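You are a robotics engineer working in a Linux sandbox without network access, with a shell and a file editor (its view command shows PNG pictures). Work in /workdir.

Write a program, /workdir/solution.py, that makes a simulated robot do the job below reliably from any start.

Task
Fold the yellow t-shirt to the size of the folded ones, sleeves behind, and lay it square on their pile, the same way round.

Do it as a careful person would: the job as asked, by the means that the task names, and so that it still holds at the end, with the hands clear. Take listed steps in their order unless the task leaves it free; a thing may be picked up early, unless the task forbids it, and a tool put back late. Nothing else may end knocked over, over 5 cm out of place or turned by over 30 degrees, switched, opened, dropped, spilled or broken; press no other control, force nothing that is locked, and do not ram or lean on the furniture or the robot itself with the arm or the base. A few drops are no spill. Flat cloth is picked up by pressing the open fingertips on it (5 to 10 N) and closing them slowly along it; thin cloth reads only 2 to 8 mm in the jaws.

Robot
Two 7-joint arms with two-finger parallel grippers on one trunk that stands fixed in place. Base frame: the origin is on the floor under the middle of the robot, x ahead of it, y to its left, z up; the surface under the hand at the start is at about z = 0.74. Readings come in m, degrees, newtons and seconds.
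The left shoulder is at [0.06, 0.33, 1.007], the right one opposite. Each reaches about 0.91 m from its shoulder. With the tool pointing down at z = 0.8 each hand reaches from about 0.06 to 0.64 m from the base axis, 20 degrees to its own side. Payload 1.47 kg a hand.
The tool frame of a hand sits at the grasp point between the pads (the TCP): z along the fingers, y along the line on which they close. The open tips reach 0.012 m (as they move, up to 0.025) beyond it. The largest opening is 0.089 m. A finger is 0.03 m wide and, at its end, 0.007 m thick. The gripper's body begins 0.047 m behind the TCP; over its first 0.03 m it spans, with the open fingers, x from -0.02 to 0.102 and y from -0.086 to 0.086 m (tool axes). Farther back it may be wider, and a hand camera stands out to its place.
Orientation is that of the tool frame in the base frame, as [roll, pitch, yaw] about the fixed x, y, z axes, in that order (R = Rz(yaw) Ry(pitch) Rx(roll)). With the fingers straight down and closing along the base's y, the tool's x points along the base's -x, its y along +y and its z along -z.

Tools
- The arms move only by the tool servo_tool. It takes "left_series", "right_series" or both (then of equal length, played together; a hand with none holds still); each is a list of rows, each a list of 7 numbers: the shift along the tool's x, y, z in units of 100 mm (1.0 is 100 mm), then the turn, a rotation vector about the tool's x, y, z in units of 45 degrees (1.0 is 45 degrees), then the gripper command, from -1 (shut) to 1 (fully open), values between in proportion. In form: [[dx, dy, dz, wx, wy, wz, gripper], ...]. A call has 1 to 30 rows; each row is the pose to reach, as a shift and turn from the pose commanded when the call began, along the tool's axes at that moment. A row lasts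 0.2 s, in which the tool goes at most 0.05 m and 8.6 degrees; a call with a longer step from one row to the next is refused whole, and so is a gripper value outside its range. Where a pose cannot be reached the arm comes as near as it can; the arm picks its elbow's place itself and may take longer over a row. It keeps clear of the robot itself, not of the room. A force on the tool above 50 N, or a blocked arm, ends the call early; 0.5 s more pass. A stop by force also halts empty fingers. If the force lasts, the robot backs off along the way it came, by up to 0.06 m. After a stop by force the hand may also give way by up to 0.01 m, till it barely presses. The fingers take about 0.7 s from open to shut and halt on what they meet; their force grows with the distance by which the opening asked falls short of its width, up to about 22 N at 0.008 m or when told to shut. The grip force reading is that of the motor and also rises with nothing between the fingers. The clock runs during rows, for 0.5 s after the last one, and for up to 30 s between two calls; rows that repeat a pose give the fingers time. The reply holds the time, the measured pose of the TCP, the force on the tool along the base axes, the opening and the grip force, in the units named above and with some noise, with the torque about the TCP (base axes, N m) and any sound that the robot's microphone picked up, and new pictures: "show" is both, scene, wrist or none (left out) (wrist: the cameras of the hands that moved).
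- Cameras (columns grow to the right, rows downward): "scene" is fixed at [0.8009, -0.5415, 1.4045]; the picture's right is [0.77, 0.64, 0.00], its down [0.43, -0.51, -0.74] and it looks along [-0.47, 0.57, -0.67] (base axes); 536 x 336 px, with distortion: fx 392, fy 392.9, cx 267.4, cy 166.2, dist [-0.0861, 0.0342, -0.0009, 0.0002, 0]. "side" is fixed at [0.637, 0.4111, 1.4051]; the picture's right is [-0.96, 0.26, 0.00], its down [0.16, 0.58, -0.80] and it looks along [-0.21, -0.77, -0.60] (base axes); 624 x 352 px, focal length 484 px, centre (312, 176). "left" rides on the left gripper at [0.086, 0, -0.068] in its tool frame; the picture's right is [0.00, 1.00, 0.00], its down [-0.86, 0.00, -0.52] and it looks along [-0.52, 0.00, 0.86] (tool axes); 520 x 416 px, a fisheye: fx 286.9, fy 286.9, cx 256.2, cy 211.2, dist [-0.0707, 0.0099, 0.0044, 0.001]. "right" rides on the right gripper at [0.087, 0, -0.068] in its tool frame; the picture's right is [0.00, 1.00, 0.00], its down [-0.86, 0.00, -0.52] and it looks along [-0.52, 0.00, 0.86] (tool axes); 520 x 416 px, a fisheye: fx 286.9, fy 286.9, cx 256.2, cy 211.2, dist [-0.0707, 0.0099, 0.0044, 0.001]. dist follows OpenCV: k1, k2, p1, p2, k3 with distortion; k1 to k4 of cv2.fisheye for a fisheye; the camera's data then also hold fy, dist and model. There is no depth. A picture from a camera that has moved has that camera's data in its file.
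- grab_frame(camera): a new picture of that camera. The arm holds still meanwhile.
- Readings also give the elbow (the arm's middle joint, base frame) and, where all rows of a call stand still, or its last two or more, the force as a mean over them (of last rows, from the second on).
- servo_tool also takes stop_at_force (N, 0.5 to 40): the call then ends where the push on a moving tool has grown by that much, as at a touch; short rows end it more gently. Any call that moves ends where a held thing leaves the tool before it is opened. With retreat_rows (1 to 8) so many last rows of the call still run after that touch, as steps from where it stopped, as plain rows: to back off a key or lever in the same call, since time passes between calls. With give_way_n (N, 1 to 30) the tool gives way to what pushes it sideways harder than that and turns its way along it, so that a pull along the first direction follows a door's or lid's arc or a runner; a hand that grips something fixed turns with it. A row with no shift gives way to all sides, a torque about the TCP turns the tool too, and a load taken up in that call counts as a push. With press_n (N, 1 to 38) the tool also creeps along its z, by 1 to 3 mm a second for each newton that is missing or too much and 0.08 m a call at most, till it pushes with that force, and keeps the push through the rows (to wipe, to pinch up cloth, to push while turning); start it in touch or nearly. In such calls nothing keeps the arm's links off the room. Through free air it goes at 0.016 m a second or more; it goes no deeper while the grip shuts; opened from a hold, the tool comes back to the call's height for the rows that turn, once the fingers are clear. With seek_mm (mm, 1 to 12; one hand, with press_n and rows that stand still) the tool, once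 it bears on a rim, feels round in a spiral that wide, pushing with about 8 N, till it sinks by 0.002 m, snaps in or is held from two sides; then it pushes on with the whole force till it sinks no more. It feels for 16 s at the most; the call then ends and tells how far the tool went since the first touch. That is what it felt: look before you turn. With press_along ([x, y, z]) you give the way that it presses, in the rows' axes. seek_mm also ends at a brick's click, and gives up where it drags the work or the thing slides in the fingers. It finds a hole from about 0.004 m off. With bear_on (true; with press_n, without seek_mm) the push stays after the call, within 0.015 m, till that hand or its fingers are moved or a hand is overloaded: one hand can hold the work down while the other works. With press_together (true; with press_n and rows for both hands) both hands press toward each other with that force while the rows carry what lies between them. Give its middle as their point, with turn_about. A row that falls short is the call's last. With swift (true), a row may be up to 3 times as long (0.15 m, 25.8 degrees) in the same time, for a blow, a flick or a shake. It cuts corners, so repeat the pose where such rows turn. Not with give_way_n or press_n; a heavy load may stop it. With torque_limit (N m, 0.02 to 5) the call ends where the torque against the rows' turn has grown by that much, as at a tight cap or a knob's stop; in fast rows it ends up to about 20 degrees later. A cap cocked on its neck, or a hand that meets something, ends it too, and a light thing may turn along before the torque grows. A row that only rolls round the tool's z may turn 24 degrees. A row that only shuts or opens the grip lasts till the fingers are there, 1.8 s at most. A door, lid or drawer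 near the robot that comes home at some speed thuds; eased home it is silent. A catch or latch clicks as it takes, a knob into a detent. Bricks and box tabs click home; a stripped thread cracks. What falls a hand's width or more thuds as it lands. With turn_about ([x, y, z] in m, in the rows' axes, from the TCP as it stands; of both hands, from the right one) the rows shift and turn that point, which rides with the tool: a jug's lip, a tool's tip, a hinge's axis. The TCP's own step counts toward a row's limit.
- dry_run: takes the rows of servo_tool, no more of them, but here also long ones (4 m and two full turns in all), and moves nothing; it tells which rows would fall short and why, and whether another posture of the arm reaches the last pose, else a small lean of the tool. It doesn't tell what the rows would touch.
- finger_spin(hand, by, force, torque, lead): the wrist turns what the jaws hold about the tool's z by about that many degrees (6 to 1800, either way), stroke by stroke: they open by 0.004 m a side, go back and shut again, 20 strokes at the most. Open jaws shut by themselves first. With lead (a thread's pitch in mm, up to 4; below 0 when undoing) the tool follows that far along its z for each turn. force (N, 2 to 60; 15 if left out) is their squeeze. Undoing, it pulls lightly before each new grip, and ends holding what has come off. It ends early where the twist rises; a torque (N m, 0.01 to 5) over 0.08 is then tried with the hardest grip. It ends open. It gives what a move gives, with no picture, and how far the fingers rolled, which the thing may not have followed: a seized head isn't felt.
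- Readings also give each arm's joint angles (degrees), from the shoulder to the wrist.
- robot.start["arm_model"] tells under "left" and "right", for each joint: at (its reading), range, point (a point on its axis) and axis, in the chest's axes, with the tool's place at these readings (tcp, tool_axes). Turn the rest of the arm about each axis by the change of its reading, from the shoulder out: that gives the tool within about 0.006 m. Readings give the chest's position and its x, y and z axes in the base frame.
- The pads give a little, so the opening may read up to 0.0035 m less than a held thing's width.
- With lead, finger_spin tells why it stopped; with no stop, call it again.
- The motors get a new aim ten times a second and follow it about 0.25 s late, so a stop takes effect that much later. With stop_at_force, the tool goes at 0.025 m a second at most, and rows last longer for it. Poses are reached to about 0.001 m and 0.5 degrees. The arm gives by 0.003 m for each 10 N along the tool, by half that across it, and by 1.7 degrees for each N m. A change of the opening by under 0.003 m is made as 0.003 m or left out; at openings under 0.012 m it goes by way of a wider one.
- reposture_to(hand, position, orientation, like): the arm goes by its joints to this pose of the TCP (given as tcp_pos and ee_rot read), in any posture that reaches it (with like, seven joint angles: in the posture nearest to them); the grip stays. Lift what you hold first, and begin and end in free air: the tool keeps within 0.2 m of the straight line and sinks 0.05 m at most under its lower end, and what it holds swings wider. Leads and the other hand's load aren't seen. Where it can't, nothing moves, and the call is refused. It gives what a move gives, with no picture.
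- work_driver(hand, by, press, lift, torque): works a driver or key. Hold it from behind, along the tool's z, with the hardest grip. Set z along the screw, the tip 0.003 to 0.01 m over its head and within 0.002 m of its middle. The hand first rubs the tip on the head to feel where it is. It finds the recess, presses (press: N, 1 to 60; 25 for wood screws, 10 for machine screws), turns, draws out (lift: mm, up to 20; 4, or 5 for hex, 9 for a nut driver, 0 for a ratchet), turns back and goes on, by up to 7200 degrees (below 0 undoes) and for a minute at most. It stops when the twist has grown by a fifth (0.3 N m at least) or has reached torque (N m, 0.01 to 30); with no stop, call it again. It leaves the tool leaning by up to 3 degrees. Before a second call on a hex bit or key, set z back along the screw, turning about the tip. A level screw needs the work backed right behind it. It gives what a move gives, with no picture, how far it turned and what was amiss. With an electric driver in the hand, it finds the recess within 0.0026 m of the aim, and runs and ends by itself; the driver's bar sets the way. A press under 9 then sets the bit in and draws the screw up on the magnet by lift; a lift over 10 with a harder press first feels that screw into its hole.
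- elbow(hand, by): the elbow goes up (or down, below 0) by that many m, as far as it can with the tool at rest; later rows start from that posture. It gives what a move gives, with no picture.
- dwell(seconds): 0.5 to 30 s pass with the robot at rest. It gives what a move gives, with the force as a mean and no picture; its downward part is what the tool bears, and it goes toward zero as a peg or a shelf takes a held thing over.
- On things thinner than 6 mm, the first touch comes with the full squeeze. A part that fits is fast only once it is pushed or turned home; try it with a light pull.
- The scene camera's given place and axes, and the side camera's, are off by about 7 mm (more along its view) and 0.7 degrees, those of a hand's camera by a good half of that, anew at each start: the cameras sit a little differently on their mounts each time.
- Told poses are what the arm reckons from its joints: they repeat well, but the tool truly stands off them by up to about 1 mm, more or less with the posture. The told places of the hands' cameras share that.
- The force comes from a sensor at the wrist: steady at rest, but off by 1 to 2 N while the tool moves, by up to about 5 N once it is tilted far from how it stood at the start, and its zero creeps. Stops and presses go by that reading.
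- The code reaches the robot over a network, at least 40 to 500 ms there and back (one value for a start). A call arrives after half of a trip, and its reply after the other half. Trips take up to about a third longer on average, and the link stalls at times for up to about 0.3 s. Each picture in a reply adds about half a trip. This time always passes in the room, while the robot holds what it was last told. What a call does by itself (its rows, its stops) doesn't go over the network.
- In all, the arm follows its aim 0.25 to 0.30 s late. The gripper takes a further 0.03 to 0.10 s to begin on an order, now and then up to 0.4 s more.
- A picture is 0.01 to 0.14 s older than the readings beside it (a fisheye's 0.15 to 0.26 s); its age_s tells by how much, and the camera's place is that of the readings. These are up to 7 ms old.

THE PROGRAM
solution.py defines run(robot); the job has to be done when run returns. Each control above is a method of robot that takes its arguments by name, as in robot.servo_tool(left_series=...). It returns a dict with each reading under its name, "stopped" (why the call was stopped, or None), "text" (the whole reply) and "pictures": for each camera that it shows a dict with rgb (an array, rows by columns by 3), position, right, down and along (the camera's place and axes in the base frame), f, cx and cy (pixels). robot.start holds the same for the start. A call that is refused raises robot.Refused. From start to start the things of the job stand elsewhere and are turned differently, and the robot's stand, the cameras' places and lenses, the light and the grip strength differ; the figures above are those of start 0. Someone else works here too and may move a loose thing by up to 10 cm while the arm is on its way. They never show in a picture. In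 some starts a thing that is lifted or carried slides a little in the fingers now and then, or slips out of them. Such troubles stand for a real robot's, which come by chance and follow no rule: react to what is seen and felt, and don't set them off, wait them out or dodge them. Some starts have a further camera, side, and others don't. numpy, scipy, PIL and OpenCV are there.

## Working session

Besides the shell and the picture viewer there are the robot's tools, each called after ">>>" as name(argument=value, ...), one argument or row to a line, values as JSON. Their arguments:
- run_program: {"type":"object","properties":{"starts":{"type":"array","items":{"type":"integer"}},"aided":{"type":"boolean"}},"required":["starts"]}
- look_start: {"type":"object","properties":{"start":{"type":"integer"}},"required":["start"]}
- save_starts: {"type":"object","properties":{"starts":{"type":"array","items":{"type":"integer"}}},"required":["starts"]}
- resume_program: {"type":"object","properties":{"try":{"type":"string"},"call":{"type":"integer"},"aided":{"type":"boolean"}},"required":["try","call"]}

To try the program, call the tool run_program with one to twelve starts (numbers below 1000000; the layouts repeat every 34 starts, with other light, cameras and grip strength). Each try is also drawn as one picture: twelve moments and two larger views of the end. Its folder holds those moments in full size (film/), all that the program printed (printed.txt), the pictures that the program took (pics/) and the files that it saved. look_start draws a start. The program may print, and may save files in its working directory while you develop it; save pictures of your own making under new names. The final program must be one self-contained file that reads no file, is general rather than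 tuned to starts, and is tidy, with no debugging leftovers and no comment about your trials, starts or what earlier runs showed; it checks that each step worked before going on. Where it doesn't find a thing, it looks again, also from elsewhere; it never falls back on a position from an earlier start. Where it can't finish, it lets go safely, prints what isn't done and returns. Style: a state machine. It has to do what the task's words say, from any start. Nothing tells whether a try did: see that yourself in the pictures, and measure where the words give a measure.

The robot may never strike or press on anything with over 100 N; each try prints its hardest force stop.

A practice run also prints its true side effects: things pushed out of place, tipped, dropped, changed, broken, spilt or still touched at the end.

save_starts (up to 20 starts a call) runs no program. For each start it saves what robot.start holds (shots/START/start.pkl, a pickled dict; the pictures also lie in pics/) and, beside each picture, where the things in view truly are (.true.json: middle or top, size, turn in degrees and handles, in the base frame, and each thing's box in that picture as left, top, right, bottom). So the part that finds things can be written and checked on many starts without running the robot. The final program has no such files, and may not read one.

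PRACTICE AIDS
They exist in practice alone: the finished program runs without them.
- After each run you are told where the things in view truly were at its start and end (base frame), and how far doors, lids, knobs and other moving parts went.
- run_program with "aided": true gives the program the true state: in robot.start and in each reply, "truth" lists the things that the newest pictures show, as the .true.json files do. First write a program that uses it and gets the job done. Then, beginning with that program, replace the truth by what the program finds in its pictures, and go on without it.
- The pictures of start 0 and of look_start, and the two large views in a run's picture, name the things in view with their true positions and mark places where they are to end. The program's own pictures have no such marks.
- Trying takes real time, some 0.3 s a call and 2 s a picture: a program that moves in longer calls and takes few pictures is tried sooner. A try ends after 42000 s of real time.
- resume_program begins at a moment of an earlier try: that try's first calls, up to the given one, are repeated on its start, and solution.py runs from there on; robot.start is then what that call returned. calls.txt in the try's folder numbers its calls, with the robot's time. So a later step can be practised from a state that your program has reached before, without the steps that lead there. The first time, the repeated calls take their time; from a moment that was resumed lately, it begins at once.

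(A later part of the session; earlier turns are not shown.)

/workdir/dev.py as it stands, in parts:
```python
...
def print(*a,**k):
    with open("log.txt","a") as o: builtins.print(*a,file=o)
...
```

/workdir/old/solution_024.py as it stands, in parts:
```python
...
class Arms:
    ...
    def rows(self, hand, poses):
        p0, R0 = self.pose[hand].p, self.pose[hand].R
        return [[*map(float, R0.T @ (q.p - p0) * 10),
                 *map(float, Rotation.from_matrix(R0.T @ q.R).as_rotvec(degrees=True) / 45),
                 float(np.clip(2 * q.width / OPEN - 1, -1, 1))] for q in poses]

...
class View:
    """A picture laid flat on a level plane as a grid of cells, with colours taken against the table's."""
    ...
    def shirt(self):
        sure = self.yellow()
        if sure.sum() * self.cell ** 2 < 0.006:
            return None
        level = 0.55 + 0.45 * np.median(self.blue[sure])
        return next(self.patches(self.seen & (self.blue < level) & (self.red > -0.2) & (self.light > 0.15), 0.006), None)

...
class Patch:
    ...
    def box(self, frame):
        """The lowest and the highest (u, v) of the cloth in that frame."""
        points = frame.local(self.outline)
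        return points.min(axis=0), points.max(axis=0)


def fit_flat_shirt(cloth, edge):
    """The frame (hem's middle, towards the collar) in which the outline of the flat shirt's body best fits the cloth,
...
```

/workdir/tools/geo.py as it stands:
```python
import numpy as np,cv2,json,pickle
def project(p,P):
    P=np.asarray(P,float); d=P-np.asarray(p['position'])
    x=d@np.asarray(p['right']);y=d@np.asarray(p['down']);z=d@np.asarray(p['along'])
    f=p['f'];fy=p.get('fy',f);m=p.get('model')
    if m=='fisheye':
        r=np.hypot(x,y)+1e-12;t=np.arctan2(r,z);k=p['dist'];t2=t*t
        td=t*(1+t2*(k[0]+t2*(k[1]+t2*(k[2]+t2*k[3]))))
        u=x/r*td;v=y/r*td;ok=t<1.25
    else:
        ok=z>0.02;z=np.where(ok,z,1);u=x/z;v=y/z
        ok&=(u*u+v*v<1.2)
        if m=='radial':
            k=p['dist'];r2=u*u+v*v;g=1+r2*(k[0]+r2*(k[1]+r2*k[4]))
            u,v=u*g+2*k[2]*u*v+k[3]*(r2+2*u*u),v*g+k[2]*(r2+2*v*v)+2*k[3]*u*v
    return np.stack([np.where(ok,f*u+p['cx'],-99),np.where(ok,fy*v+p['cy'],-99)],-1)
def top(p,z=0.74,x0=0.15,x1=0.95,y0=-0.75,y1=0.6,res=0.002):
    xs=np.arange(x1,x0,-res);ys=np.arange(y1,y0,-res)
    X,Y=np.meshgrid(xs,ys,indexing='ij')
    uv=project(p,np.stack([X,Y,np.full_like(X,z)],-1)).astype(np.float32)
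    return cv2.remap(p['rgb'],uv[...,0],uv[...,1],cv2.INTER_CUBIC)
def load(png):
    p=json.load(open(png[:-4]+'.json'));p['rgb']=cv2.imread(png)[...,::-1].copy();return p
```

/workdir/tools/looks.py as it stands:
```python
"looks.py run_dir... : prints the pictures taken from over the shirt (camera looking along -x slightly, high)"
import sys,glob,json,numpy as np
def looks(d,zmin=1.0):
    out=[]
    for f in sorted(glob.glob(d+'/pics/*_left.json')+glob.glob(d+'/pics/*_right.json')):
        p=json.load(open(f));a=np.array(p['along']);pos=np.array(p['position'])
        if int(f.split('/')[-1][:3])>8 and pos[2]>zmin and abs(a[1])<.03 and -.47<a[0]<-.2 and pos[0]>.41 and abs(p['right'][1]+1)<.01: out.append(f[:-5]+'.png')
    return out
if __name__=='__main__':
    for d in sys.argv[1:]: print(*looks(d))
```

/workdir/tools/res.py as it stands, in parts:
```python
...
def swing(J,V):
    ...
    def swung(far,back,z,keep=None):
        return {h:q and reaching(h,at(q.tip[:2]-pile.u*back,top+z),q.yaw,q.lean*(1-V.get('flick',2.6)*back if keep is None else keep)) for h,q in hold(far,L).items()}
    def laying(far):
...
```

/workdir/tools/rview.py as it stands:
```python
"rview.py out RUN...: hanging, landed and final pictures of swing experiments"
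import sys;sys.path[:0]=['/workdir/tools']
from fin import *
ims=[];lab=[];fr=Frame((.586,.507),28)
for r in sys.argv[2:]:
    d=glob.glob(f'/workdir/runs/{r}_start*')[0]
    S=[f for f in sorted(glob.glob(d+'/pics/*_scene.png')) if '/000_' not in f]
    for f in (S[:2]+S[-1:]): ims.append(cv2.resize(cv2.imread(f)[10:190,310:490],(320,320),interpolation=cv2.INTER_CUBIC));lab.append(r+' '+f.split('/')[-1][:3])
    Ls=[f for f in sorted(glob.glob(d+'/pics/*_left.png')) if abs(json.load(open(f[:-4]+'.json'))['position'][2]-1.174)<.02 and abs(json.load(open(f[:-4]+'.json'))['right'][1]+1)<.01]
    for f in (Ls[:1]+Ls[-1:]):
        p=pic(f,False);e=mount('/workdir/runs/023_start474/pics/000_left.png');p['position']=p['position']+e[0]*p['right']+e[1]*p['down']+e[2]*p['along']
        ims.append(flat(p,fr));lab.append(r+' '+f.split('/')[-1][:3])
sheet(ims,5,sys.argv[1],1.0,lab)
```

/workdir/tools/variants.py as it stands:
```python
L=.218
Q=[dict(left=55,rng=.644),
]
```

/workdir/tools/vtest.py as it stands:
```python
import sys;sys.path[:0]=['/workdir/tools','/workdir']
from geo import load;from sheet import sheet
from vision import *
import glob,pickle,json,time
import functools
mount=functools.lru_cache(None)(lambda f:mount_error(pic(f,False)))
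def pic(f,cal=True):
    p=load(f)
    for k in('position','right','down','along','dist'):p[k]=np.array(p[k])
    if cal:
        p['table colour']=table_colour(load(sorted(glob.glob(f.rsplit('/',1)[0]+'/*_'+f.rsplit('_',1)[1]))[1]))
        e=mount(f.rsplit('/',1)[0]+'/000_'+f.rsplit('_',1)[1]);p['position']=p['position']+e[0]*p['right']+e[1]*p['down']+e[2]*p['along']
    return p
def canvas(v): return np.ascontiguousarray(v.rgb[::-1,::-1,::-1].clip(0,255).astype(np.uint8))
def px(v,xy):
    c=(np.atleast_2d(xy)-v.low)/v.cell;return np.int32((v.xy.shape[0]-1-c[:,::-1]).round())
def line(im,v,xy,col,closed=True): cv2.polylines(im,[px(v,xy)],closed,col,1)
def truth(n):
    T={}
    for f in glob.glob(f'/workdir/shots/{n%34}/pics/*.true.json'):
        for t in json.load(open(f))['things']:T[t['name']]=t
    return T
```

View /workdir/v/r25.png

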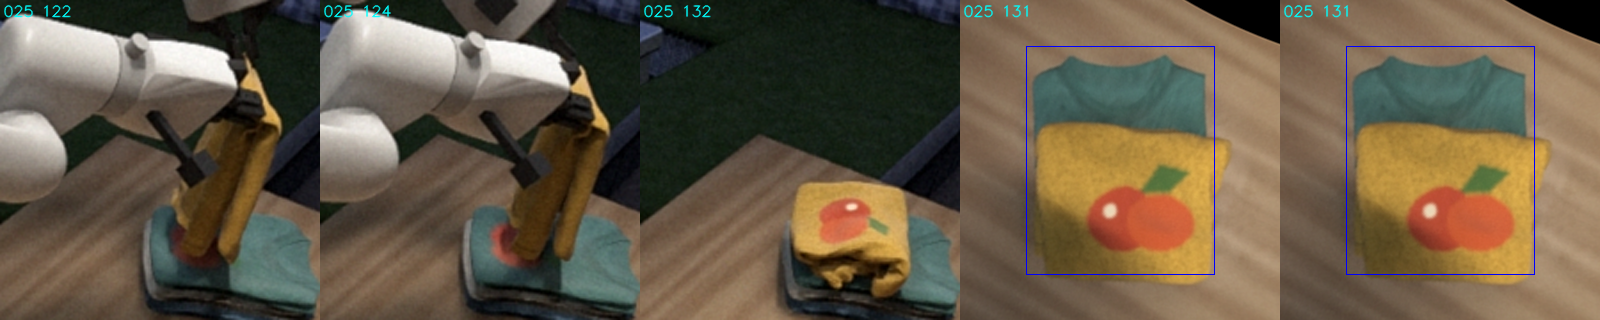

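```bash
cd /workdir
cat > /tmp/chain.py <<'E'
import numpy as np,itertools
def sim(S,tau=.1,damp=1.0,L=.205,N=11,far=-.045,H0=.218):
    "S: (B,rows,2) back,height ; returns tail u, touchdown u, max angle"
    B,R,_=S.shape;dt=.002;l=L/(N-1)
    P=np.concatenate([np.tile([[[0,H0]]],(B,1,1)),S],1).astype(float);P[...,0]=far-P[...,0]
    x=np.zeros((B,N,2));x[...,0]=far;x[...,1]=H0-np.arange(N)*l;v=x*0;a=P[:,0].copy();b=a.copy();td=np.full(B,np.nan)
    for k in range(int((R*.2+.7)/dt)):
        t=k*dt/.2;i=min(int(t),R-1);f=min(t-i,1);aim=P[:,i]+(P[:,i+1]-P[:,i])*f
        a+=(aim-a)*dt/tau;b+=(a-b)*dt/tau
        v[...,1]-=9.81*dt;v*=1-damp*dt;v-=v*np.linalg.norm(v,axis=2,keepdims=True)*1.2*dt
        p=x+v*dt
        for it in range(8):
            p[:,0]=b
            for o in(0,1):
                d=p[:,o+1::2]-p[:,o:-1:2][:,:p[:,o+1::2].shape[1]];n=np.linalg.norm(d,axis=2,keepdims=True);c=d*(n-l)/n/2
                p[:,o+1::2]-=c;p[:,o:N-1:2]+=c
            if it==0:
                m=(p[:,:-2]+p[:,2:])/2-p[:,1:-1];p[:,1:-1]+=.02*m;p[:,:-2]-=.01*m;p[:,2:]-=.01*m
            pen=np.maximum(0,.008-p[...,1]);p[...,1]+=pen
            sl=p[...,0]-x[...,0];p[...,0]-=np.clip(sl,-.8*pen,.8*pen)
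        p[:,0]=b;v=(p-x)/dt;x=p
        td=np.where(np.isnan(td)&(x[:,-1,1]<.0085),x[:,-1,0],td)
    return x[:,-1,0],td
L=.218;tail=[(.035,.037),(.047,.026)]
C={'base':[(.07,L),(.14,L),(.07,L),(0,L-.01),(.005,.12),(.013,.055)],
'strong':[(.1,L),(.2,L),(.1,L),(0,L-.01),(.005,.12),(.013,.055)],
'late':[(.07,L),(.14,L),(.07,L),(0,L),(0,.18),(.005,.055)],
'early':[(.07,L),(.14,L),(.07,L),(0,L-.05),(.005,.07),(.013,.055)],
'fastdrop':[(.07,L),(.14,L),(.07,L),(0,L),(.005,.075),(.013,.055)],
'high':[(.07,L+.03),(.14,L+.06),(.07,L+.06),(0,L+.04),(.005,.12),(.013,.055)],
'snap':[(.07,L),(.14,L),(.14,L),(0,L),(.005,.12),(.013,.055)],
'snap2':[(.14,L),(.14,L),(0,L),(0,L-.03),(.005,.055),(.013,.055)],
'rise':[(.07,L),(.14,L),(.07,L),(0,L+.05),(0,.13),(.013,.055)],
'two':[(.07,L),(.14,L),(.07,L),(0,L),(.07,L),(.14,L),(.07,L),(0,L-.01),(.005,.12),(.013,.055)],
'two_s':[(.05,L),(.1,L),(.05,L),(0,L),(.05,L),(.1,L),(.05,L),(0,L-.01),(.005,.12),(.013,.055)]}
if __name__=='__main__':
  M=max(map(len,C.values()));S=np.array([[(0,L)]*(M-len(c))+c+tail for c in C.values()])
  R=[sim(S,tau,d) for tau,d in((.07,1),(.1,1),(.1,3),(.125,1))]
  for i,k in enumerate(C): print(k.ljust(9),*[f'{r[0][i]:.3f}/{r[1][i]:.3f}' for r in R])
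E
python3 /tmp/chain.py
```

```text
base      -0.097/-0.123 -0.097/-0.132 -0.138/-0.137 -0.115/-0.137
strong    -0.070/-0.139 -0.097/-0.151 -0.138/-0.157 -0.103/-0.158
late      -0.035/-0.080 -0.056/-0.092 -0.097/-0.102 -0.076/-0.099
early     -0.138/-0.174 -0.145/-0.176 -0.163/-0.177 -0.153/-0.177
fastdrop  -0.097/-0.115 -0.116/-0.127 -0.138/-0.135 -0.126/-0.134
high      -0.056/-0.041 -0.056/-0.051 -0.097/-0.087 -0.057/-0.055
snap      -0.097/-0.141 -0.118/-0.152 -0.142/-0.161 -0.132/-0.159
snap2     -0.056/-0.102 -0.077/-0.116 -0.102/-0.124 -0.096/-0.126
rise      -0.015/-0.009 -0.056/-0.040 -0.097/-0.079 -0.057/-0.057
two       -0.097/-0.133 -0.097/-0.140 -0.131/-0.143 -0.097/-0.144
two_s     -0.097/-0.119 -0.097/-0.125 -0.127/-0.127 -0.100/-0.129
```

```bash
cd /workdir; cat > /tmp/ch2.py <<'E'
import sys;sys.path.insert(0,'/tmp')
from chain import *
M=max(map(len,C.values()));S=np.array([[(0,L)]*(M-len(c))+c+tail for c in C.values()])
P=((.07,1),(.1,1),(.1,3),(.125,1))
R=[sim(S,tau,d,L=.185) for tau,d in P]
for i,k in enumerate(C): print(k.ljust(9),*[f'{r[0][i]:.3f}/{r[1][i]:.3f}' for r in R])
G=[]
for A,h0,h1,h2,h3 in itertools.product((.14,.2),(0,.03),(0,.03,.06),(.24,.2,.16,.12),(.16,.11,.06)):
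    if h2>h3 and L+h1-h2<.146 and h2-h3<.146: G.append([(A/2,L+h0),(A,L+h0),(A/2,L+h0),(0,L+h1),(0,h2),(.005,h3),(.013,.055)]+tail)
G=np.array(G);R=[sim(G,tau,d,L=.185) for tau,d in P];sc=np.mean([r[0]+.3*r[1] for r in R],0)
for i in np.argsort(-sc)[:14]: print(G[i,1].round(3),G[i,3:6,1].round(3),*[f'{r[0][i]:.3f}/{r[1][i]:.3f}' for r in R])
E
python3 /tmp/ch2.py
```

```text
base      -0.038/-0.051 -0.060/-0.065 -0.097/-0.092 -0.066/-0.072
strong    -0.024/-0.066 -0.045/-0.082 -0.097/-0.110 -0.062/-0.090
late      0.064/0.058 0.040/0.036 -0.024/-0.024 0.017/0.014
early     -0.098/-0.135 -0.111/-0.136 -0.135/-0.142 -0.120/-0.134
fastdrop  -0.060/-0.054 -0.063/-0.073 -0.098/-0.099 -0.090/-0.082
high      0.013/0.016 0.006/0.002 -0.060/-0.055 -0.009/-0.008
snap      -0.061/-0.097 -0.097/-0.108 -0.116/-0.126 -0.097/-0.112
snap2     0.088/0.078 0.061/0.032 -0.072/-0.069 -0.023/-0.016
rise      0.046/0.043 0.015/0.015 -0.060/-0.044 -0.016/-0.004
two       -0.027/-0.052 -0.041/-0.063 -0.097/-0.096 -0.060/-0.068
two_s     -0.025/-0.032 -0.040/-0.047 -0.097/-0.081 -0.060/-0.053
[0.2   0.248] [0.218 0.2   0.06 ] 0.084/0.082 0.063/0.062 0.033/0.013 0.045/0.040
[0.2   0.218] [0.218 0.2   0.06 ] 0.083/0.080 0.061/0.060 0.034/0.012 0.044/0.039
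[0.2   0.248] [0.248 0.2   0.06 ] 0.077/0.077 0.058/0.057 0.021/0.012 0.041/0.037
[0.2   0.218] [0.248 0.2   0.06 ] 0.074/0.075 0.057/0.056 0.021/0.012 0.040/0.036
[0.2   0.218] [0.278 0.2   0.06 ] 0.071/0.071 0.054/0.052 0.017/0.011 0.036/0.033
[0.2   0.248] [0.278 0.2   0.06 ] 0.072/0.073 0.054/0.053 0.010/0.011 0.037/0.034
[0.2   0.248] [0.218 0.2   0.11 ] 0.053/0.063 0.041/0.048 0.023/0.018 0.028/0.031
[0.2   0.248] [0.218 0.24  0.11 ] 0.054/0.064 0.036/0.044 0.028/0.025 0.024/0.026
[0.2   0.248] [0.278 0.16  0.06 ] 0.072/0.072 0.055/0.051 -0.016/-0.016 0.035/0.030
[0.2   0.218] [0.218 0.2   0.11 ] 0.051/0.060 0.040/0.046 0.021/0.017 0.028/0.030
[0.2   0.218] [0.278 0.16  0.06 ] 0.071/0.072 0.054/0.051 -0.016/-0.014 0.035/0.030
[0.2   0.248] [0.248 0.16  0.06 ] 0.075/0.074 0.058/0.053 -0.025/-0.027 0.036/0.031
[0.2   0.218] [0.218 0.24  0.11 ] 0.052/0.061 0.035/0.042 0.026/0.023 0.023/0.025
[0.14  0.248] [0.248 0.2   0.06 ] 0.059/0.057 0.042/0.038 0.021/-0.002 0.024/0.020
```

```bash
cd /workdir; cat > tools/variants.py <<'E'
L=.218
Q=[None,
dict(strokes=[(.07,L),(.14,L),(.07,L),(0,L),(0,.195),(.008,.058)]),
dict(strokes=[(.07,L),(.14,L),(.07,L),(0,L+.04),(0,.15),(.008,.055)],left=33),
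dict(strokes=[(.09,L+.02),(.18,L+.02),(.09,L),(0,L),(0,.16),(.008,.055)],flick=2.0),
]
E
cat tools/counter
```

```text
1
```

>>> resume_program(
  try="023_start474",
  call=95,
  aided=true,
)

```text
start 474: the program ran to its end; ended at 216 s after 8 calls; force stops 0; side effects: none; picture: runs/026_start474/film.png
truly, at the start (base frame, m): yellow t-shirt middle [0.611, 0.149, 0.766], its own corners (two of the hem, then the upper outer ends) [[0.626, 0.137, 0.741], [0.611, 0.202, 0.741], [0.6, 0.243, 0.745], [0.653, 0.059, 0.741]], the middle of its top edge [0.644, 0.259, 0.741], 24% lying open; folded teal t-shirt middle [0.586, 0.507, 0.792], turned -62.0 degrees; folded cream t-shirt middle [0.584, 0.502, 0.771], turned -60.0 degrees
truly, at the end (base frame, m): yellow t-shirt middle [0.533, 0.465, 0.819], its own corners (two of the hem, then the upper outer ends) [[0.592, 0.555, 0.807], [0.611, 0.478, 0.804], [0.531, 0.46, 0.81], [0.543, 0.467, 0.825]], the middle of its top edge [0.649, 0.481, 0.807], 21% lying open; porcelain jug middle [0.376, -0.487, 0.774], turned -130.0 degrees; small tea caddy middle [0.37, -0.575, 0.77], turned -90.0 degrees; small tea cup middle [0.47, -0.575, 0.758], turned -90.0 degrees; small tea cup middle [0.485, -0.49, 0.758], turned -90.0 degrees; caddy stopper middle [0.48, -0.41, 0.75], turned -90.0 degrees
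1 {'strokes': [(0.07, 0.218), (0.14, 0.218), (0.07, 0.218), (0, 0.218), (0, 0.195), (0.008, 0.058)]}
box [-33 -12] [-54 -17] [0.94, 2.38, 0.97, 0.44, 0.44] hem [25, 40, 5] [5, -36, 2] neck [39, -51, 5] mid [-69, -9, 16]
```

>>> resume_program(
  try="023_start474",
  call=95,
  aided=true,
)

```text
start 474: the program ran to its end; ended at 216 s after 8 calls; force stops 0; side effects: none; picture: runs/027_start474/film.png
truly, at the start (base frame, m): yellow t-shirt middle [0.611, 0.149, 0.766], its own corners (two of the hem, then the upper outer ends) [[0.626, 0.137, 0.741], [0.611, 0.202, 0.741], [0.6, 0.243, 0.745], [0.653, 0.059, 0.741]], the middle of its top edge [0.644, 0.259, 0.741], 24% lying open; folded teal t-shirt middle [0.586, 0.507, 0.792], turned -62.0 degrees; folded cream t-shirt middle [0.584, 0.502, 0.771], turned -60.0 degrees
truly, at the end (base frame, m): yellow t-shirt middle [0.54, 0.478, 0.819], its own corners (two of the hem, then the upper outer ends) [[0.609, 0.575, 0.81], [0.634, 0.5, 0.804], [0.545, 0.478, 0.807], [0.548, 0.479, 0.828]], the middle of its top edge [0.655, 0.514, 0.804], 24% lying open; porcelain jug middle [0.376, -0.487, 0.774], turned -130.0 degrees; small tea caddy middle [0.37, -0.575, 0.77], turned -90.0 degrees; small tea cup middle [0.47, -0.575, 0.758], turned -90.0 degrees; small tea cup middle [0.485, -0.49, 0.758], turned -90.0 degrees; caddy stopper middle [0.48, -0.41, 0.75], turned -90.0 degrees
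2 {'strokes': [(0.07, 0.218), (0.14, 0.218), (0.07, 0.218), (0, 0.258), (0, 0.15), (0.008, 0.055)], 'left': 33}
box [-37  -1] [-35 -15] [0.68, 1.62, 0.31, 0.54, 0.43] hem [50, 49, 8] [35, -27, 2] neck [61, -25, 2] mid [-56, -1, 16]
```

>>> resume_program(
  try="023_start474",
  call=95,
  aided=true,
)

```text
start 474: the program ran to its end; ended at 217 s after 8 calls; force stops 0; side effects: none; picture: runs/028_start474/film.png
truly, at the start (base frame, m): yellow t-shirt middle [0.611, 0.149, 0.766], its own corners (two of the hem, then the upper outer ends) [[0.626, 0.137, 0.741], [0.611, 0.202, 0.741], [0.6, 0.243, 0.745], [0.653, 0.059, 0.741]], the middle of its top edge [0.644, 0.259, 0.741], 24% lying open; folded teal t-shirt middle [0.586, 0.507, 0.792], turned -62.0 degrees; folded cream t-shirt middle [0.584, 0.502, 0.771], turned -60.0 degrees
truly, at the end (base frame, m): yellow t-shirt middle [0.526, 0.459, 0.822], its own corners (two of the hem, then the upper outer ends) [[0.573, 0.561, 0.81], [0.586, 0.473, 0.804], [0.512, 0.455, 0.807], [0.532, 0.442, 0.818]], the middle of its top edge [0.624, 0.474, 0.804], 20% lying open; porcelain jug middle [0.376, -0.487, 0.774], turned -130.0 degrees; small tea caddy middle [0.37, -0.575, 0.77], turned -90.0 degrees; small tea cup middle [0.47, -0.575, 0.758], turned -90.0 degrees; small tea cup middle [0.485, -0.49, 0.758], turned -90.0 degrees; caddy stopper middle [0.48, -0.41, 0.75], turned -90.0 degrees
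3 {'strokes': [(0.09, 0.238), (0.18, 0.238), (0.09, 0.218), (0, 0.218), (0, 0.16), (0.008, 0.055)], 'flick': 2.0}
box [-29 -13] [-77 -16] [2.21, 3.38, 0.33, 0.17, 0.41] hem [12, 54, 8] [-19, -28, 2] neck [14, -45, 2] mid [-78, -11, 19]
```

```bash
cd /workdir; grep -h '^#3' runs/02[678]_start474/log.txt | cut -c1-30; grep -h '^#2' runs/02[678]_start474/log.txt | cut -c1-30
cat > /tmp/ch3.py <<'E'
import numpy as np,itertools,pickle
def sim(S,tau,damp,L,bend,mu,N=9,far=-.045,H0=.218,lever=0.):
    "vectorised over everything; S (B,rows,2)"
    B,R,_=S.shape;dt=.004;c1=lambda z:np.broadcast_to(z,B)[:,None];c2=lambda z:c1(z)[...,None]
    l=c2(L)/(N-1)
    P=np.concatenate([np.tile([[[0,H0]]],(B,1,1)),S],1).astype(float);P[...,0]=far-P[...,0]
    x=np.zeros((B,N,2));x[...,0]=far;x[...,1]=H0-np.arange(N)*l[:,:,0];v=x*0;a=P[:,0].copy();b=a.copy()
    for k in range(int((R*.2+.5)/dt)):
        t=k*dt/.2;i=min(int(t),R-1);f=min(t-i,1);aim=P[:,i]+(P[:,i+1]-P[:,i])*f
        a+=(aim-a)*dt/c1(tau);b+=(a-b)*dt/c1(tau)
        v[...,1]-=9.81*dt;v*=1-c2(damp)*dt
        p=x+v*dt;p[:,0]=b
        m=((p[:,:-2]+p[:,2:])/2-p[:,1:-1])*c2(bend);p[:,1:-1]+=m;p[:,:-2]-=m/2;p[:,2:]-=m/2
        for it in range(10):
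            p[:,0]=b
            for o in(0,1):
                d=p[:,o+1::2]-p[:,o:N-1:2];n=np.linalg.norm(d,axis=2,keepdims=True);c=d*(n-l)/n/2
                p[:,o+1::2]-=c;p[:,o:N-1:2]+=c
            pen=np.maximum(0,.008-p[...,1]);p[...,1]+=pen
            p[...,0]-=np.clip(p[...,0]-x[...,0],-c1(mu)*pen,c1(mu)*pen)
        p[:,0]=b;v=(p-x)/dt;x=p
    return x[:,-1,0]
L=.218;tail=[(.03,.037),(.047,.026)]
D=[([(.07,L),(.14,L),(.07,L),(0,L-.01),(.005,.12),(.013,.055)],.087),
([(.07,L),(.14,L),(.07,L),(0,L),(0,.195),(.008,.058)],.052),
([(.07,L),(.14,L),(.07,L),(0,L+.04),(0,.15),(.008,.055)],.072),
([(.09,L+.02),(.18,L+.02),(.09,L),(0,L),(0,.16),(.008,.055)],.028)]
if __name__=='__main__':
    rng=np.random.default_rng(0);B=1500
    T=np.c_[rng.uniform(.015,.1,B),rng.uniform(0,3,B),rng.uniform(.13,.2,B),np.exp(rng.uniform(np.log(.01),np.log(.6),B)),rng.uniform(.3,1,B)]
    R=np.array([sim(np.tile(np.array(s+tail),(B,1,1)),*T.T) for s,_ in D]).T;y=np.array([d[1] for d in D])
    e=R-y;err=np.sqrt(((e-e.mean(1,keepdims=True))**2).mean(1)+(.3*e.mean(1))**2);o=np.argsort(err)[:12]
    for i in o: print(T[i].round(3),R[i].round(3),err[i].round(3))
    pickle.dump(T[o],open('/tmp/T.pkl','wb'))
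E
time python3 /tmp/ch3.py
```

```text
#3 [206.3|493] l(0.466,0.509,0
#3 [206.3|242] l(0.465,0.507,0
#3 [206.3|220] l(0.466,0.509,0
#2 [203.6|251] l(0.507,0.531,1
#2 [203.6|133] l(0.504,0.529,1
#2 [203.6|116] l(0.507,0.531,1
[0.093 0.331 0.161 0.178 0.6  ] [0.066 0.041 0.044 0.047] 0.018
[0.068 1.413 0.15  0.119 0.375] [0.054 0.035 0.035 0.038] 0.019
[0.059 1.023 0.148 0.172 0.814] [0.051 0.028 0.034 0.038] 0.02
[0.07  0.878 0.146 0.197 0.76 ] [0.046 0.023 0.03  0.034] 0.021
[0.027 0.526 0.147 0.127 0.748] [0.047 0.029 0.034 0.037] 0.021
[0.044 1.017 0.161 0.165 0.608] [0.065 0.054 0.065 0.065] 0.022
[0.052 0.101 0.162 0.148 0.441] [0.066 0.053 0.066 0.066] 0.022
[0.055 0.22  0.157 0.26  0.729] [0.062 0.048 0.062 0.062] 0.022
[0.05  0.353 0.157 0.258 0.789] [0.062 0.048 0.062 0.062] 0.022
[0.059 0.516 0.161 0.315 0.995] [0.065 0.05  0.065 0.065] 0.022
[0.063 1.841 0.16  0.176 0.512] [0.064 0.049 0.064 0.064] 0.022
[0.062 0.021 0.154 0.278 0.621] [0.058 0.044 0.058 0.058] 0.022
real	0m18.676s
user	0m18.500s
sys	0m0.188s
```

```bash
cd /workdir; cat > tools/variants.py <<'E'
L=.218
Q=[None]*4+[
dict(strokes=[(.07,L),(.14,L),(.07,L),(0,L-.02),(.005,.065),(.013,.055)],rng=.643),
dict(strokes=[(.07,L),(.14,L+.01),(.07,L+.01),(0,L-.055),(.005,.065),(.013,.055)],rng=.643),
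]
E
cat tools/counter
```

```text
4
```

>>> resume_program(
  try="023_start474",
  call=95,
  aided=true,
)

```text
start 474: the program ran to its end; ended at 216 s after 8 calls; force stops 0; side effects: none; picture: runs/029_start474/film.png
truly, at the start (base frame, m): yellow t-shirt middle [0.611, 0.149, 0.766], its own corners (two of the hem, then the upper outer ends) [[0.626, 0.137, 0.741], [0.611, 0.202, 0.741], [0.6, 0.243, 0.745], [0.653, 0.059, 0.741]], the middle of its top edge [0.644, 0.259, 0.741], 24% lying open; folded teal t-shirt middle [0.586, 0.507, 0.792], turned -62.0 degrees; folded cream t-shirt middle [0.584, 0.502, 0.771], turned -60.0 degrees
truly, at the end (base frame, m): yellow t-shirt middle [0.566, 0.488, 0.825], its own corners (two of the hem, then the upper outer ends) [[0.556, 0.53, 0.803], [0.635, 0.493, 0.808], [0.575, 0.489, 0.825], [0.576, 0.497, 0.837]], the middle of its top edge [0.671, 0.529, 0.804], 24% lying open; porcelain jug middle [0.376, -0.487, 0.774], turned -130.0 degrees; small tea caddy middle [0.37, -0.575, 0.77], turned -90.0 degrees; small tea cup middle [0.47, -0.575, 0.758], turned -90.0 degrees; small tea cup middle [0.485, -0.49, 0.758], turned -90.0 degrees; caddy stopper middle [0.48, -0.41, 0.75], turned -90.0 degrees
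4 {'strokes': [(0.07, 0.218), (0.14, 0.218), (0.07, 0.218), (0, 0.198), (0.005, 0.065), (0.013, 0.055)], 'rng': 0.643}
box [-12  -4] [-16 -10] [0.42, 0.73, 0.55, 0.68, 0.45] hem [-17, 36, 1] [33, -34, 6] neck [82, -20, 2] mid [-29, -5, 22]
```

>>> resume_program(
  try="023_start474",
  call=95,
  aided=true,
)

```text
start 474: the program ran to its end; ended at 217 s after 8 calls; force stops 0; side effects: none; picture: runs/030_start474/film.png
truly, at the start (base frame, m): yellow t-shirt middle [0.611, 0.149, 0.766], its own corners (two of the hem, then the upper outer ends) [[0.626, 0.137, 0.741], [0.611, 0.202, 0.741], [0.6, 0.243, 0.745], [0.653, 0.059, 0.741]], the middle of its top edge [0.644, 0.259, 0.741], 24% lying open; folded teal t-shirt middle [0.586, 0.507, 0.792], turned -62.0 degrees; folded cream t-shirt middle [0.584, 0.502, 0.771], turned -60.0 degrees
truly, at the end (base frame, m): yellow t-shirt middle [0.559, 0.484, 0.823], its own corners (two of the hem, then the upper outer ends) [[0.467, 0.492, 0.798], [0.563, 0.454, 0.805], [0.566, 0.491, 0.803], [0.58, 0.49, 0.828]], the middle of its top edge [0.637, 0.494, 0.804], 21% lying open; porcelain jug middle [0.376, -0.487, 0.774], turned -130.0 degrees; small tea caddy middle [0.37, -0.575, 0.77], turned -90.0 degrees; small tea cup middle [0.47, -0.575, 0.758], turned -90.0 degrees; small tea cup middle [0.485, -0.49, 0.758], turned -90.0 degrees; caddy stopper middle [0.48, -0.41, 0.75], turned -90.0 degrees
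5 {'strokes': [(0.07, 0.218), (0.14, 0.228), (0.07, 0.228), (0, 0.163), (0.005, 0.065), (0.013, 0.055)], 'rng': 0.643}
box [-11 -11] [-34  -8] [0.19, 1.8, 1.42, 0.75, 0.75] hem [-113, 46, -4] [-48, -33, 3] neck [35, -34, 2] mid [-37, -5, 20]
```

```bash
cd /workdir; grep -h '^far\|^#[23] ' runs/029_start474/log.txt runs/030_start474/log.txt | cut -c1-150; python3 tools/rview.py v/r29.png 029 030
```

```text
far -0.042 gap 0.092 pile [] leans {'left': [27, 22, 17, 22, 27, 27, 26, 27, 27, 27, 27], 'right': [67, 55, 43, 55, 67, 66, 65, 47, 41, 41, 41]}
#2 [204.0|146] l(0.510,0.533,1.047) w5.5 F(0.9,-1.3,0.1) j(-51,22,75) r(0.566,0.410,1.039) w6.5 F(-1.2,0.3,-0.4) j(58,-6,115)
#3 [206.6|318] l(0.466,0.509,0.856) w5.5 F(1.0,-0.9,-0.1) j(-43,23,52) r(0.528,0.393,0.864) w6.1 F(-0.5,-0.6,2.5) j(60,-6,118)
far -0.042 gap 0.092 pile [] leans {'left': [27, 22, 17, 22, 27, 27, 26, 27, 27, 27, 27], 'right': [67, 55, 43, 55, 67, 66, 65, 47, 41, 41, 41]}
#2 [203.8|206] l(0.510,0.532,1.048) w5.5 F(1.0,-1.1,0.3) j(-51,22,76) r(0.566,0.410,1.039) w6.5 F(-0.9,0.1,-0.1) j(58,-6,116)
#3 [206.6|332] l(0.467,0.509,0.855) w5.5 F(0.8,-0.7,0.4) j(-44,24,53) r(0.525,0.391,0.855) w6.1 F(-1.0,-0.2,0.5) j(60,-6,118)
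```

View /workdir/v/r29.png

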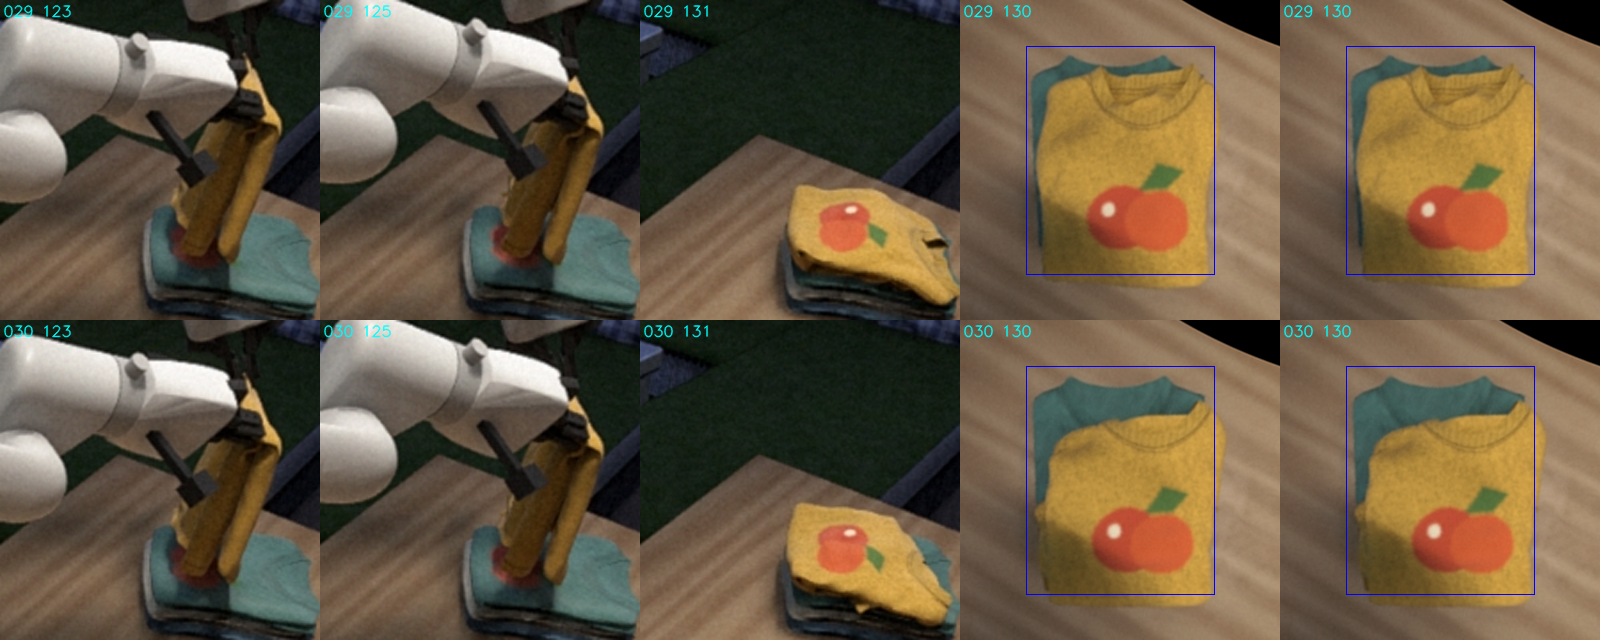

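```bash
cd /workdir
sed -i "s/at(q.tip\[:2\]-pile.u\*back,top+z),q.yaw/at(q.tip[:2]-pile.u*back,top+z+(V.get('up',0) if h=='left' and z>.06 else 0)),q.yaw/" tools/res.py; grep -c "V.get('up'" tools/res.py; cp tools/res.py solution.py
cat > tools/variants.py <<'E'
L=.218
Q=[None]*6+[
dict(strokes=[(.07,L),(.14,L),(.07,L),(0,L-.008),(.005,.068),(.013,.055)],rng=.643,up=.015),
dict(strokes=[(.09,L),(.18,L),(.09,L),(0,L-.004),(.005,.07),(.013,.055)],rng=.643,up=.015,flick=2.0),
]
E
cat tools/counter
```

```text
1
6
```

>>> resume_program(
  try="023_start474",
  call=95,
  aided=true,
)

```text
start 474: the program ran to its end; ended at 218 s after 8 calls; force stops 0; side effects: none; picture: runs/031_start474/film.png
truly, at the start (base frame, m): yellow t-shirt middle [0.611, 0.149, 0.766], its own corners (two of the hem, then the upper outer ends) [[0.626, 0.137, 0.741], [0.611, 0.202, 0.741], [0.6, 0.243, 0.745], [0.653, 0.059, 0.741]], the middle of its top edge [0.644, 0.259, 0.741], 24% lying open; folded teal t-shirt middle [0.586, 0.507, 0.792], turned -62.0 degrees; folded cream t-shirt middle [0.584, 0.502, 0.771], turned -60.0 degrees
truly, at the end (base frame, m): yellow t-shirt middle [0.567, 0.491, 0.821], its own corners (two of the hem, then the upper outer ends) [[0.609, 0.582, 0.804], [0.649, 0.5, 0.804], [0.573, 0.499, 0.82], [0.576, 0.494, 0.829]], the middle of its top edge [0.675, 0.537, 0.804], 24% lying open; porcelain jug middle [0.376, -0.487, 0.774], turned -130.0 degrees; small tea caddy middle [0.37, -0.575, 0.77], turned -90.0 degrees; small tea cup middle [0.47, -0.575, 0.758], turned -90.0 degrees; small tea cup middle [0.485, -0.49, 0.758], turned -90.0 degrees; caddy stopper middle [0.48, -0.41, 0.75], turned -90.0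 degrees
6 {'strokes': [(0.07, 0.218), (0.14, 0.218), (0.07, 0.218), (0, 0.21), (0.005, 0.068), (0.013, 0.055)], 'rng': 0.643, 'up': 0.015}
box [-9 -2] [-11 -14] [0.53, 0.63, 0.2, 0.52, 0.52] hem [53, 55, 2] [49, -35, 2] neck [89, -15, 2] mid [-26, -3, 18]
```

>>> resume_program(
  try="023_start474",
  call=95,
  aided=true,
)

```text
start 474: the program ran to its end; ended at 218 s after 8 calls; force stops 0; side effects: none; picture: runs/032_start474/film.png
truly, at the start (base frame, m): yellow t-shirt middle [0.611, 0.149, 0.766], its own corners (two of the hem, then the upper outer ends) [[0.626, 0.137, 0.741], [0.611, 0.202, 0.741], [0.6, 0.243, 0.745], [0.653, 0.059, 0.741]], the middle of its top edge [0.644, 0.259, 0.741], 24% lying open; folded teal t-shirt middle [0.586, 0.507, 0.792], turned -62.0 degrees; folded cream t-shirt middle [0.584, 0.502, 0.771], turned -60.0 degrees
truly, at the end (base frame, m): yellow t-shirt middle [0.538, 0.475, 0.827], its own corners (two of the hem, then the upper outer ends) [[0.578, 0.557, 0.804], [0.58, 0.479, 0.804], [0.526, 0.465, 0.82], [0.551, 0.464, 0.827]], the middle of its top edge [0.613, 0.503, 0.805], 18% lying open; porcelain jug middle [0.376, -0.487, 0.774], turned -130.0 degrees; small tea caddy middle [0.37, -0.575, 0.77], turned -90.0 degrees; small tea cup middle [0.47, -0.575, 0.758], turned -90.0 degrees; small tea cup middle [0.485, -0.49, 0.758], turned -90.0 degrees; caddy stopper middle [0.48, -0.41, 0.75], turned -90.0 degrees
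7 {'strokes': [(0.09, 0.218), (0.18, 0.218), (0.09, 0.218), (0, 0.214), (0.005, 0.07), (0.013, 0.055)], 'rng': 0.643, 'up': 0.015, 'flick': 2.0}
box [-19   0] [-67 -15] [1.0, 2.93, 7.93, 0.15, 2.01] hem [14, 49, 2] [-21, -20, 2] neck [19, -15, 3] mid [-60, -3, 24]
```

```bash
cd /workdir; grep -h '^#[23] ' runs/031_start474/log.txt runs/032_start474/log.txt | cut -c1-150; python3 tools/rview.py v/r31.png 031 032
```

```text
#2 [204.5|133] l(0.510,0.532,1.048) w5.5 F(1.0,-1.2,0.2) j(-51,22,76) r(0.566,0.410,1.039) w6.5 F(-1.0,0.3,0.0) j(58,-6,115)
#3 [207.2|256] l(0.466,0.509,0.855) w5.5 F(0.8,-0.3,0.3) j(-43,23,51) r(0.526,0.391,0.853) w6.1 F(-0.8,-0.8,-1.0) j(60,-6,119)
#2 [203.5|107] l(0.512,0.533,1.047) w5.5 F(0.9,-1.2,0.3) j(-51,22,76) r(0.567,0.411,1.039) w6.5 F(-1.2,0.5,-0.4) j(58,-5,115)
#3 [207.2|236] l(0.466,0.509,0.855) w5.1 F(0.5,-0.3,0.5) j(-43,23,51) r(0.526,0.393,0.856) w6.1 F(-0.7,-0.5,0.3) j(61,-9,117)
```

View /workdir/v/r31.png

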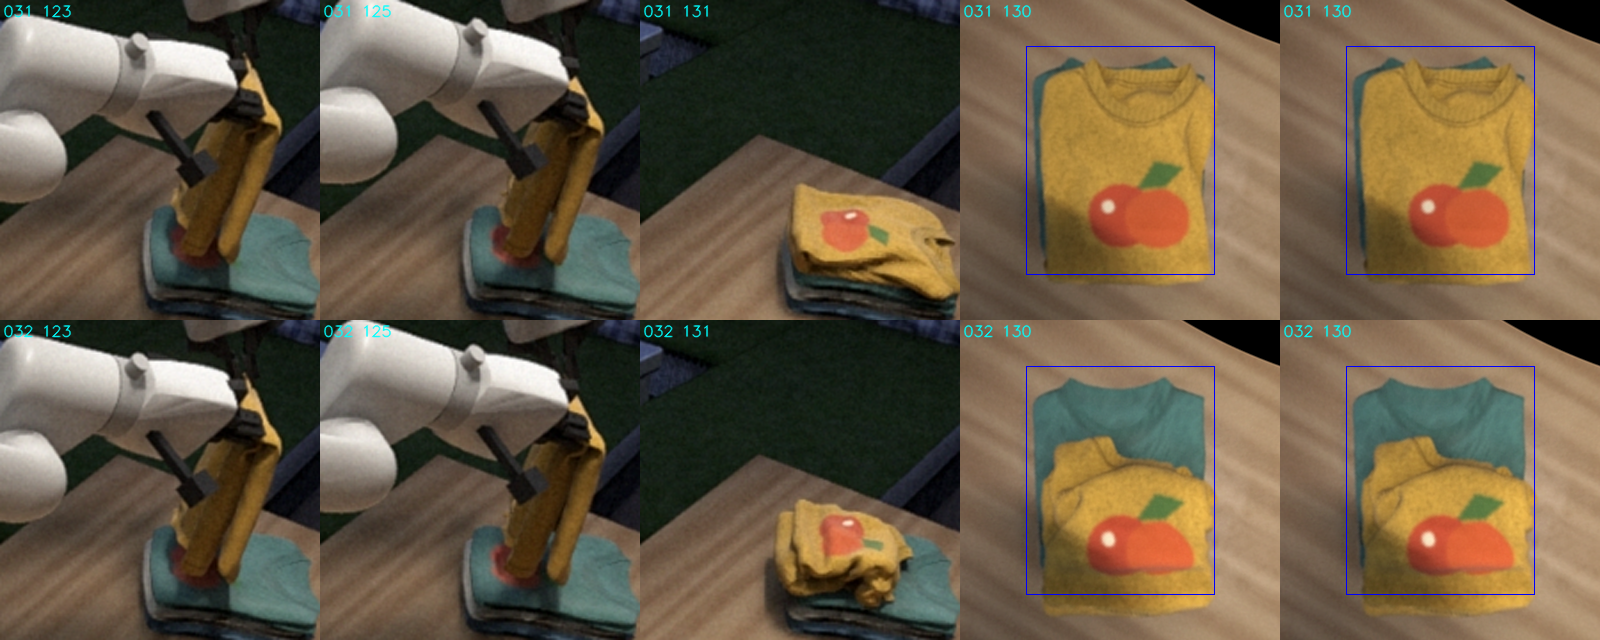

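```bash
cd /workdir; cp old/solution_024.py solution.py
cat > /tmp/lays.py <<'E'
import sys;sys.path[:0]=['/workdir/tools']
from vtest import *
from looks import looks
TB=pickle.load(open('/workdir/tools/tables.pkl','rb'));ims=[];lab=[];rows=[]
for d in sorted(glob.glob('/workdir/runs/02[234]_start*')):
    n=int(d.split('start')[1]);last=None
    for f in looks(d):
        p=pic(f);c=View(p,.744,p['position'][:2]-[.03,0]).shirt()
        if not c or c.cut_off or c.area<.112 or np.linalg.norm(c.centre-p['position'][:2])>.16 or c.shows_print: continue
        if last is not None and abs(last-c.area)<.0012 and k+5>int(f.split('/')[-1][:3]): rows[-1][-1]='FOLD';continue
        b,fit=fit_flat_shirt(c,TB[n%34].edge);last=None
        if fit<.76 or b.u[0]>-.85: continue
        last=c.area;k=int(f.split('/')[-1][:3]);lo,hi=c.box(b)
        rows.append([n,k,round(fit,2),round(c.area,3),round(lo[1],3),round(hi[1],3),round(hi[0],3),f,b,'-'])
pickle.dump(rows,open('/tmp/lays.pkl','wb'))
for r in sorted(rows,key=lambda r:r[2]): print(*r[:7],r[-1],end=' | ')
E
python3 /tmp/lays.py
```

```text
1016 58 0.79 0.131 -0.215 0.21 0.405 - | 440 65 0.83 0.138 -0.211 0.2 0.446 - | 508 53 0.84 0.127 -0.181 0.171 0.447 - | 508 65 0.84 0.128 -0.18 0.172 0.446 - | 203 128 0.86 0.14 -0.22 0.208 0.434 FOLD | 1012 498 0.86 0.121 -0.183 0.174 0.419 FOLD | 1016 74 0.87 0.14 -0.237 0.205 0.428 FOLD | 508 81 0.89 0.134 -0.2 0.189 0.436 FOLD | 1018 259 0.9 0.139 -0.213 0.192 0.432 FOLD | 1022 57 0.9 0.142 -0.2 0.24 0.434 FOLD | 406 68 0.91 0.14 -0.211 0.195 0.432 FOLD | 1015 73 0.91 0.14 -0.238 0.193 0.432 FOLD | 170 69 0.92 0.145 -0.238 0.238 0.428 FOLD | 170 86 0.92 0.145 -0.237 0.24 0.428 - | 195 56 0.92 0.127 -0.205 0.181 0.42 FOLD | 508 233 0.92 0.14 -0.203 0.207 0.439 FOLD | 1017 69 0.92 0.143 -0.208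 0.241 0.435 FOLD | 178 67 0.93 0.142 -0.222 0.207 0.434 FOLD | 186 53 0.93 0.147 -0.206 0.251 0.434 FOLD | 304 272 0.93 0.14 -0.193 0.19 0.436 FOLD | 1016 264 0.93 0.131 -0.238 0.2 0.428 FOLD | 187 57 0.94 0.141 -0.201 0.193 0.433 FOLD | 304 174 0.94 0.139 -0.188 0.192 0.436 FOLD | 1019 74 0.94 0.142 -0.22 0.198 0.438 FOLD | 183 69 0.95 0.14 -0.223 0.201 0.436 FOLD | 200 70 0.95 0.144 -0.239 0.246 0.431 FOLD | 202 66 0.95 0.146 -0.206 0.249 0.439 FOLD | 217 69 0.95 0.145 -0.233 0.203 0.437 FOLD | 304 67 0.95 0.142 -0.198 0.203 0.437 FOLD | 372 71 0.95 0.141 -0.201 0.21 0.441 - | 372 76 0.95 0.141 -0.201 0.21 0.44 - | 440 80 0.95 0.144 -0.233 0.204 0.447 FOLD | 1012 248 0.95 0.142 -0.219 0.243 0.435 FOLD | 1014 69 0.95 0.141 -0.196 0.208 0.438 FOLD | 1018 53 0.95 0.141 -0.217 0.2 0.442 FOLD | 1021 54 0.95 0.143 -0.206 0.248 0.438 FOLD | 175 67 0.96 0.14 -0.202 0.197 0.438 FOLD | 237 54 0.96 0.137 -0.209 0.196 0.433 FOLD | 474 53 0.96 0.14 -0.2 0.204 0.438 FOLD | 1012 62 0.96 0.143 -0.221 0.227 0.44 FOLD | 1013 73 0.96 0.145 -0.235 0.244 0.433 FOLD | 1023 72 0.96 0.137 -0.186 0.197 0.438 FOLD | 184 70 0.97 0.141 -0.2 0.198 0.434 FOLD | 191 70 0.97 0.143 -0.199 0.207 0.438 FOLD | 204 69 0.97 0.145 -0.238 0.249 0.436 FOLD | 236 67 0.97 0.142 -0.195 0.205 0.437 FOLD | 270 54 0.97 0.144 -0.216 0.216 0.44 FOLD | 338 55 0.97 0.139 -0.217 0.197 0.436 FOLD | 1020 71 0.98 0.141 -0.185 0.246 0.435 FOLD | 
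```

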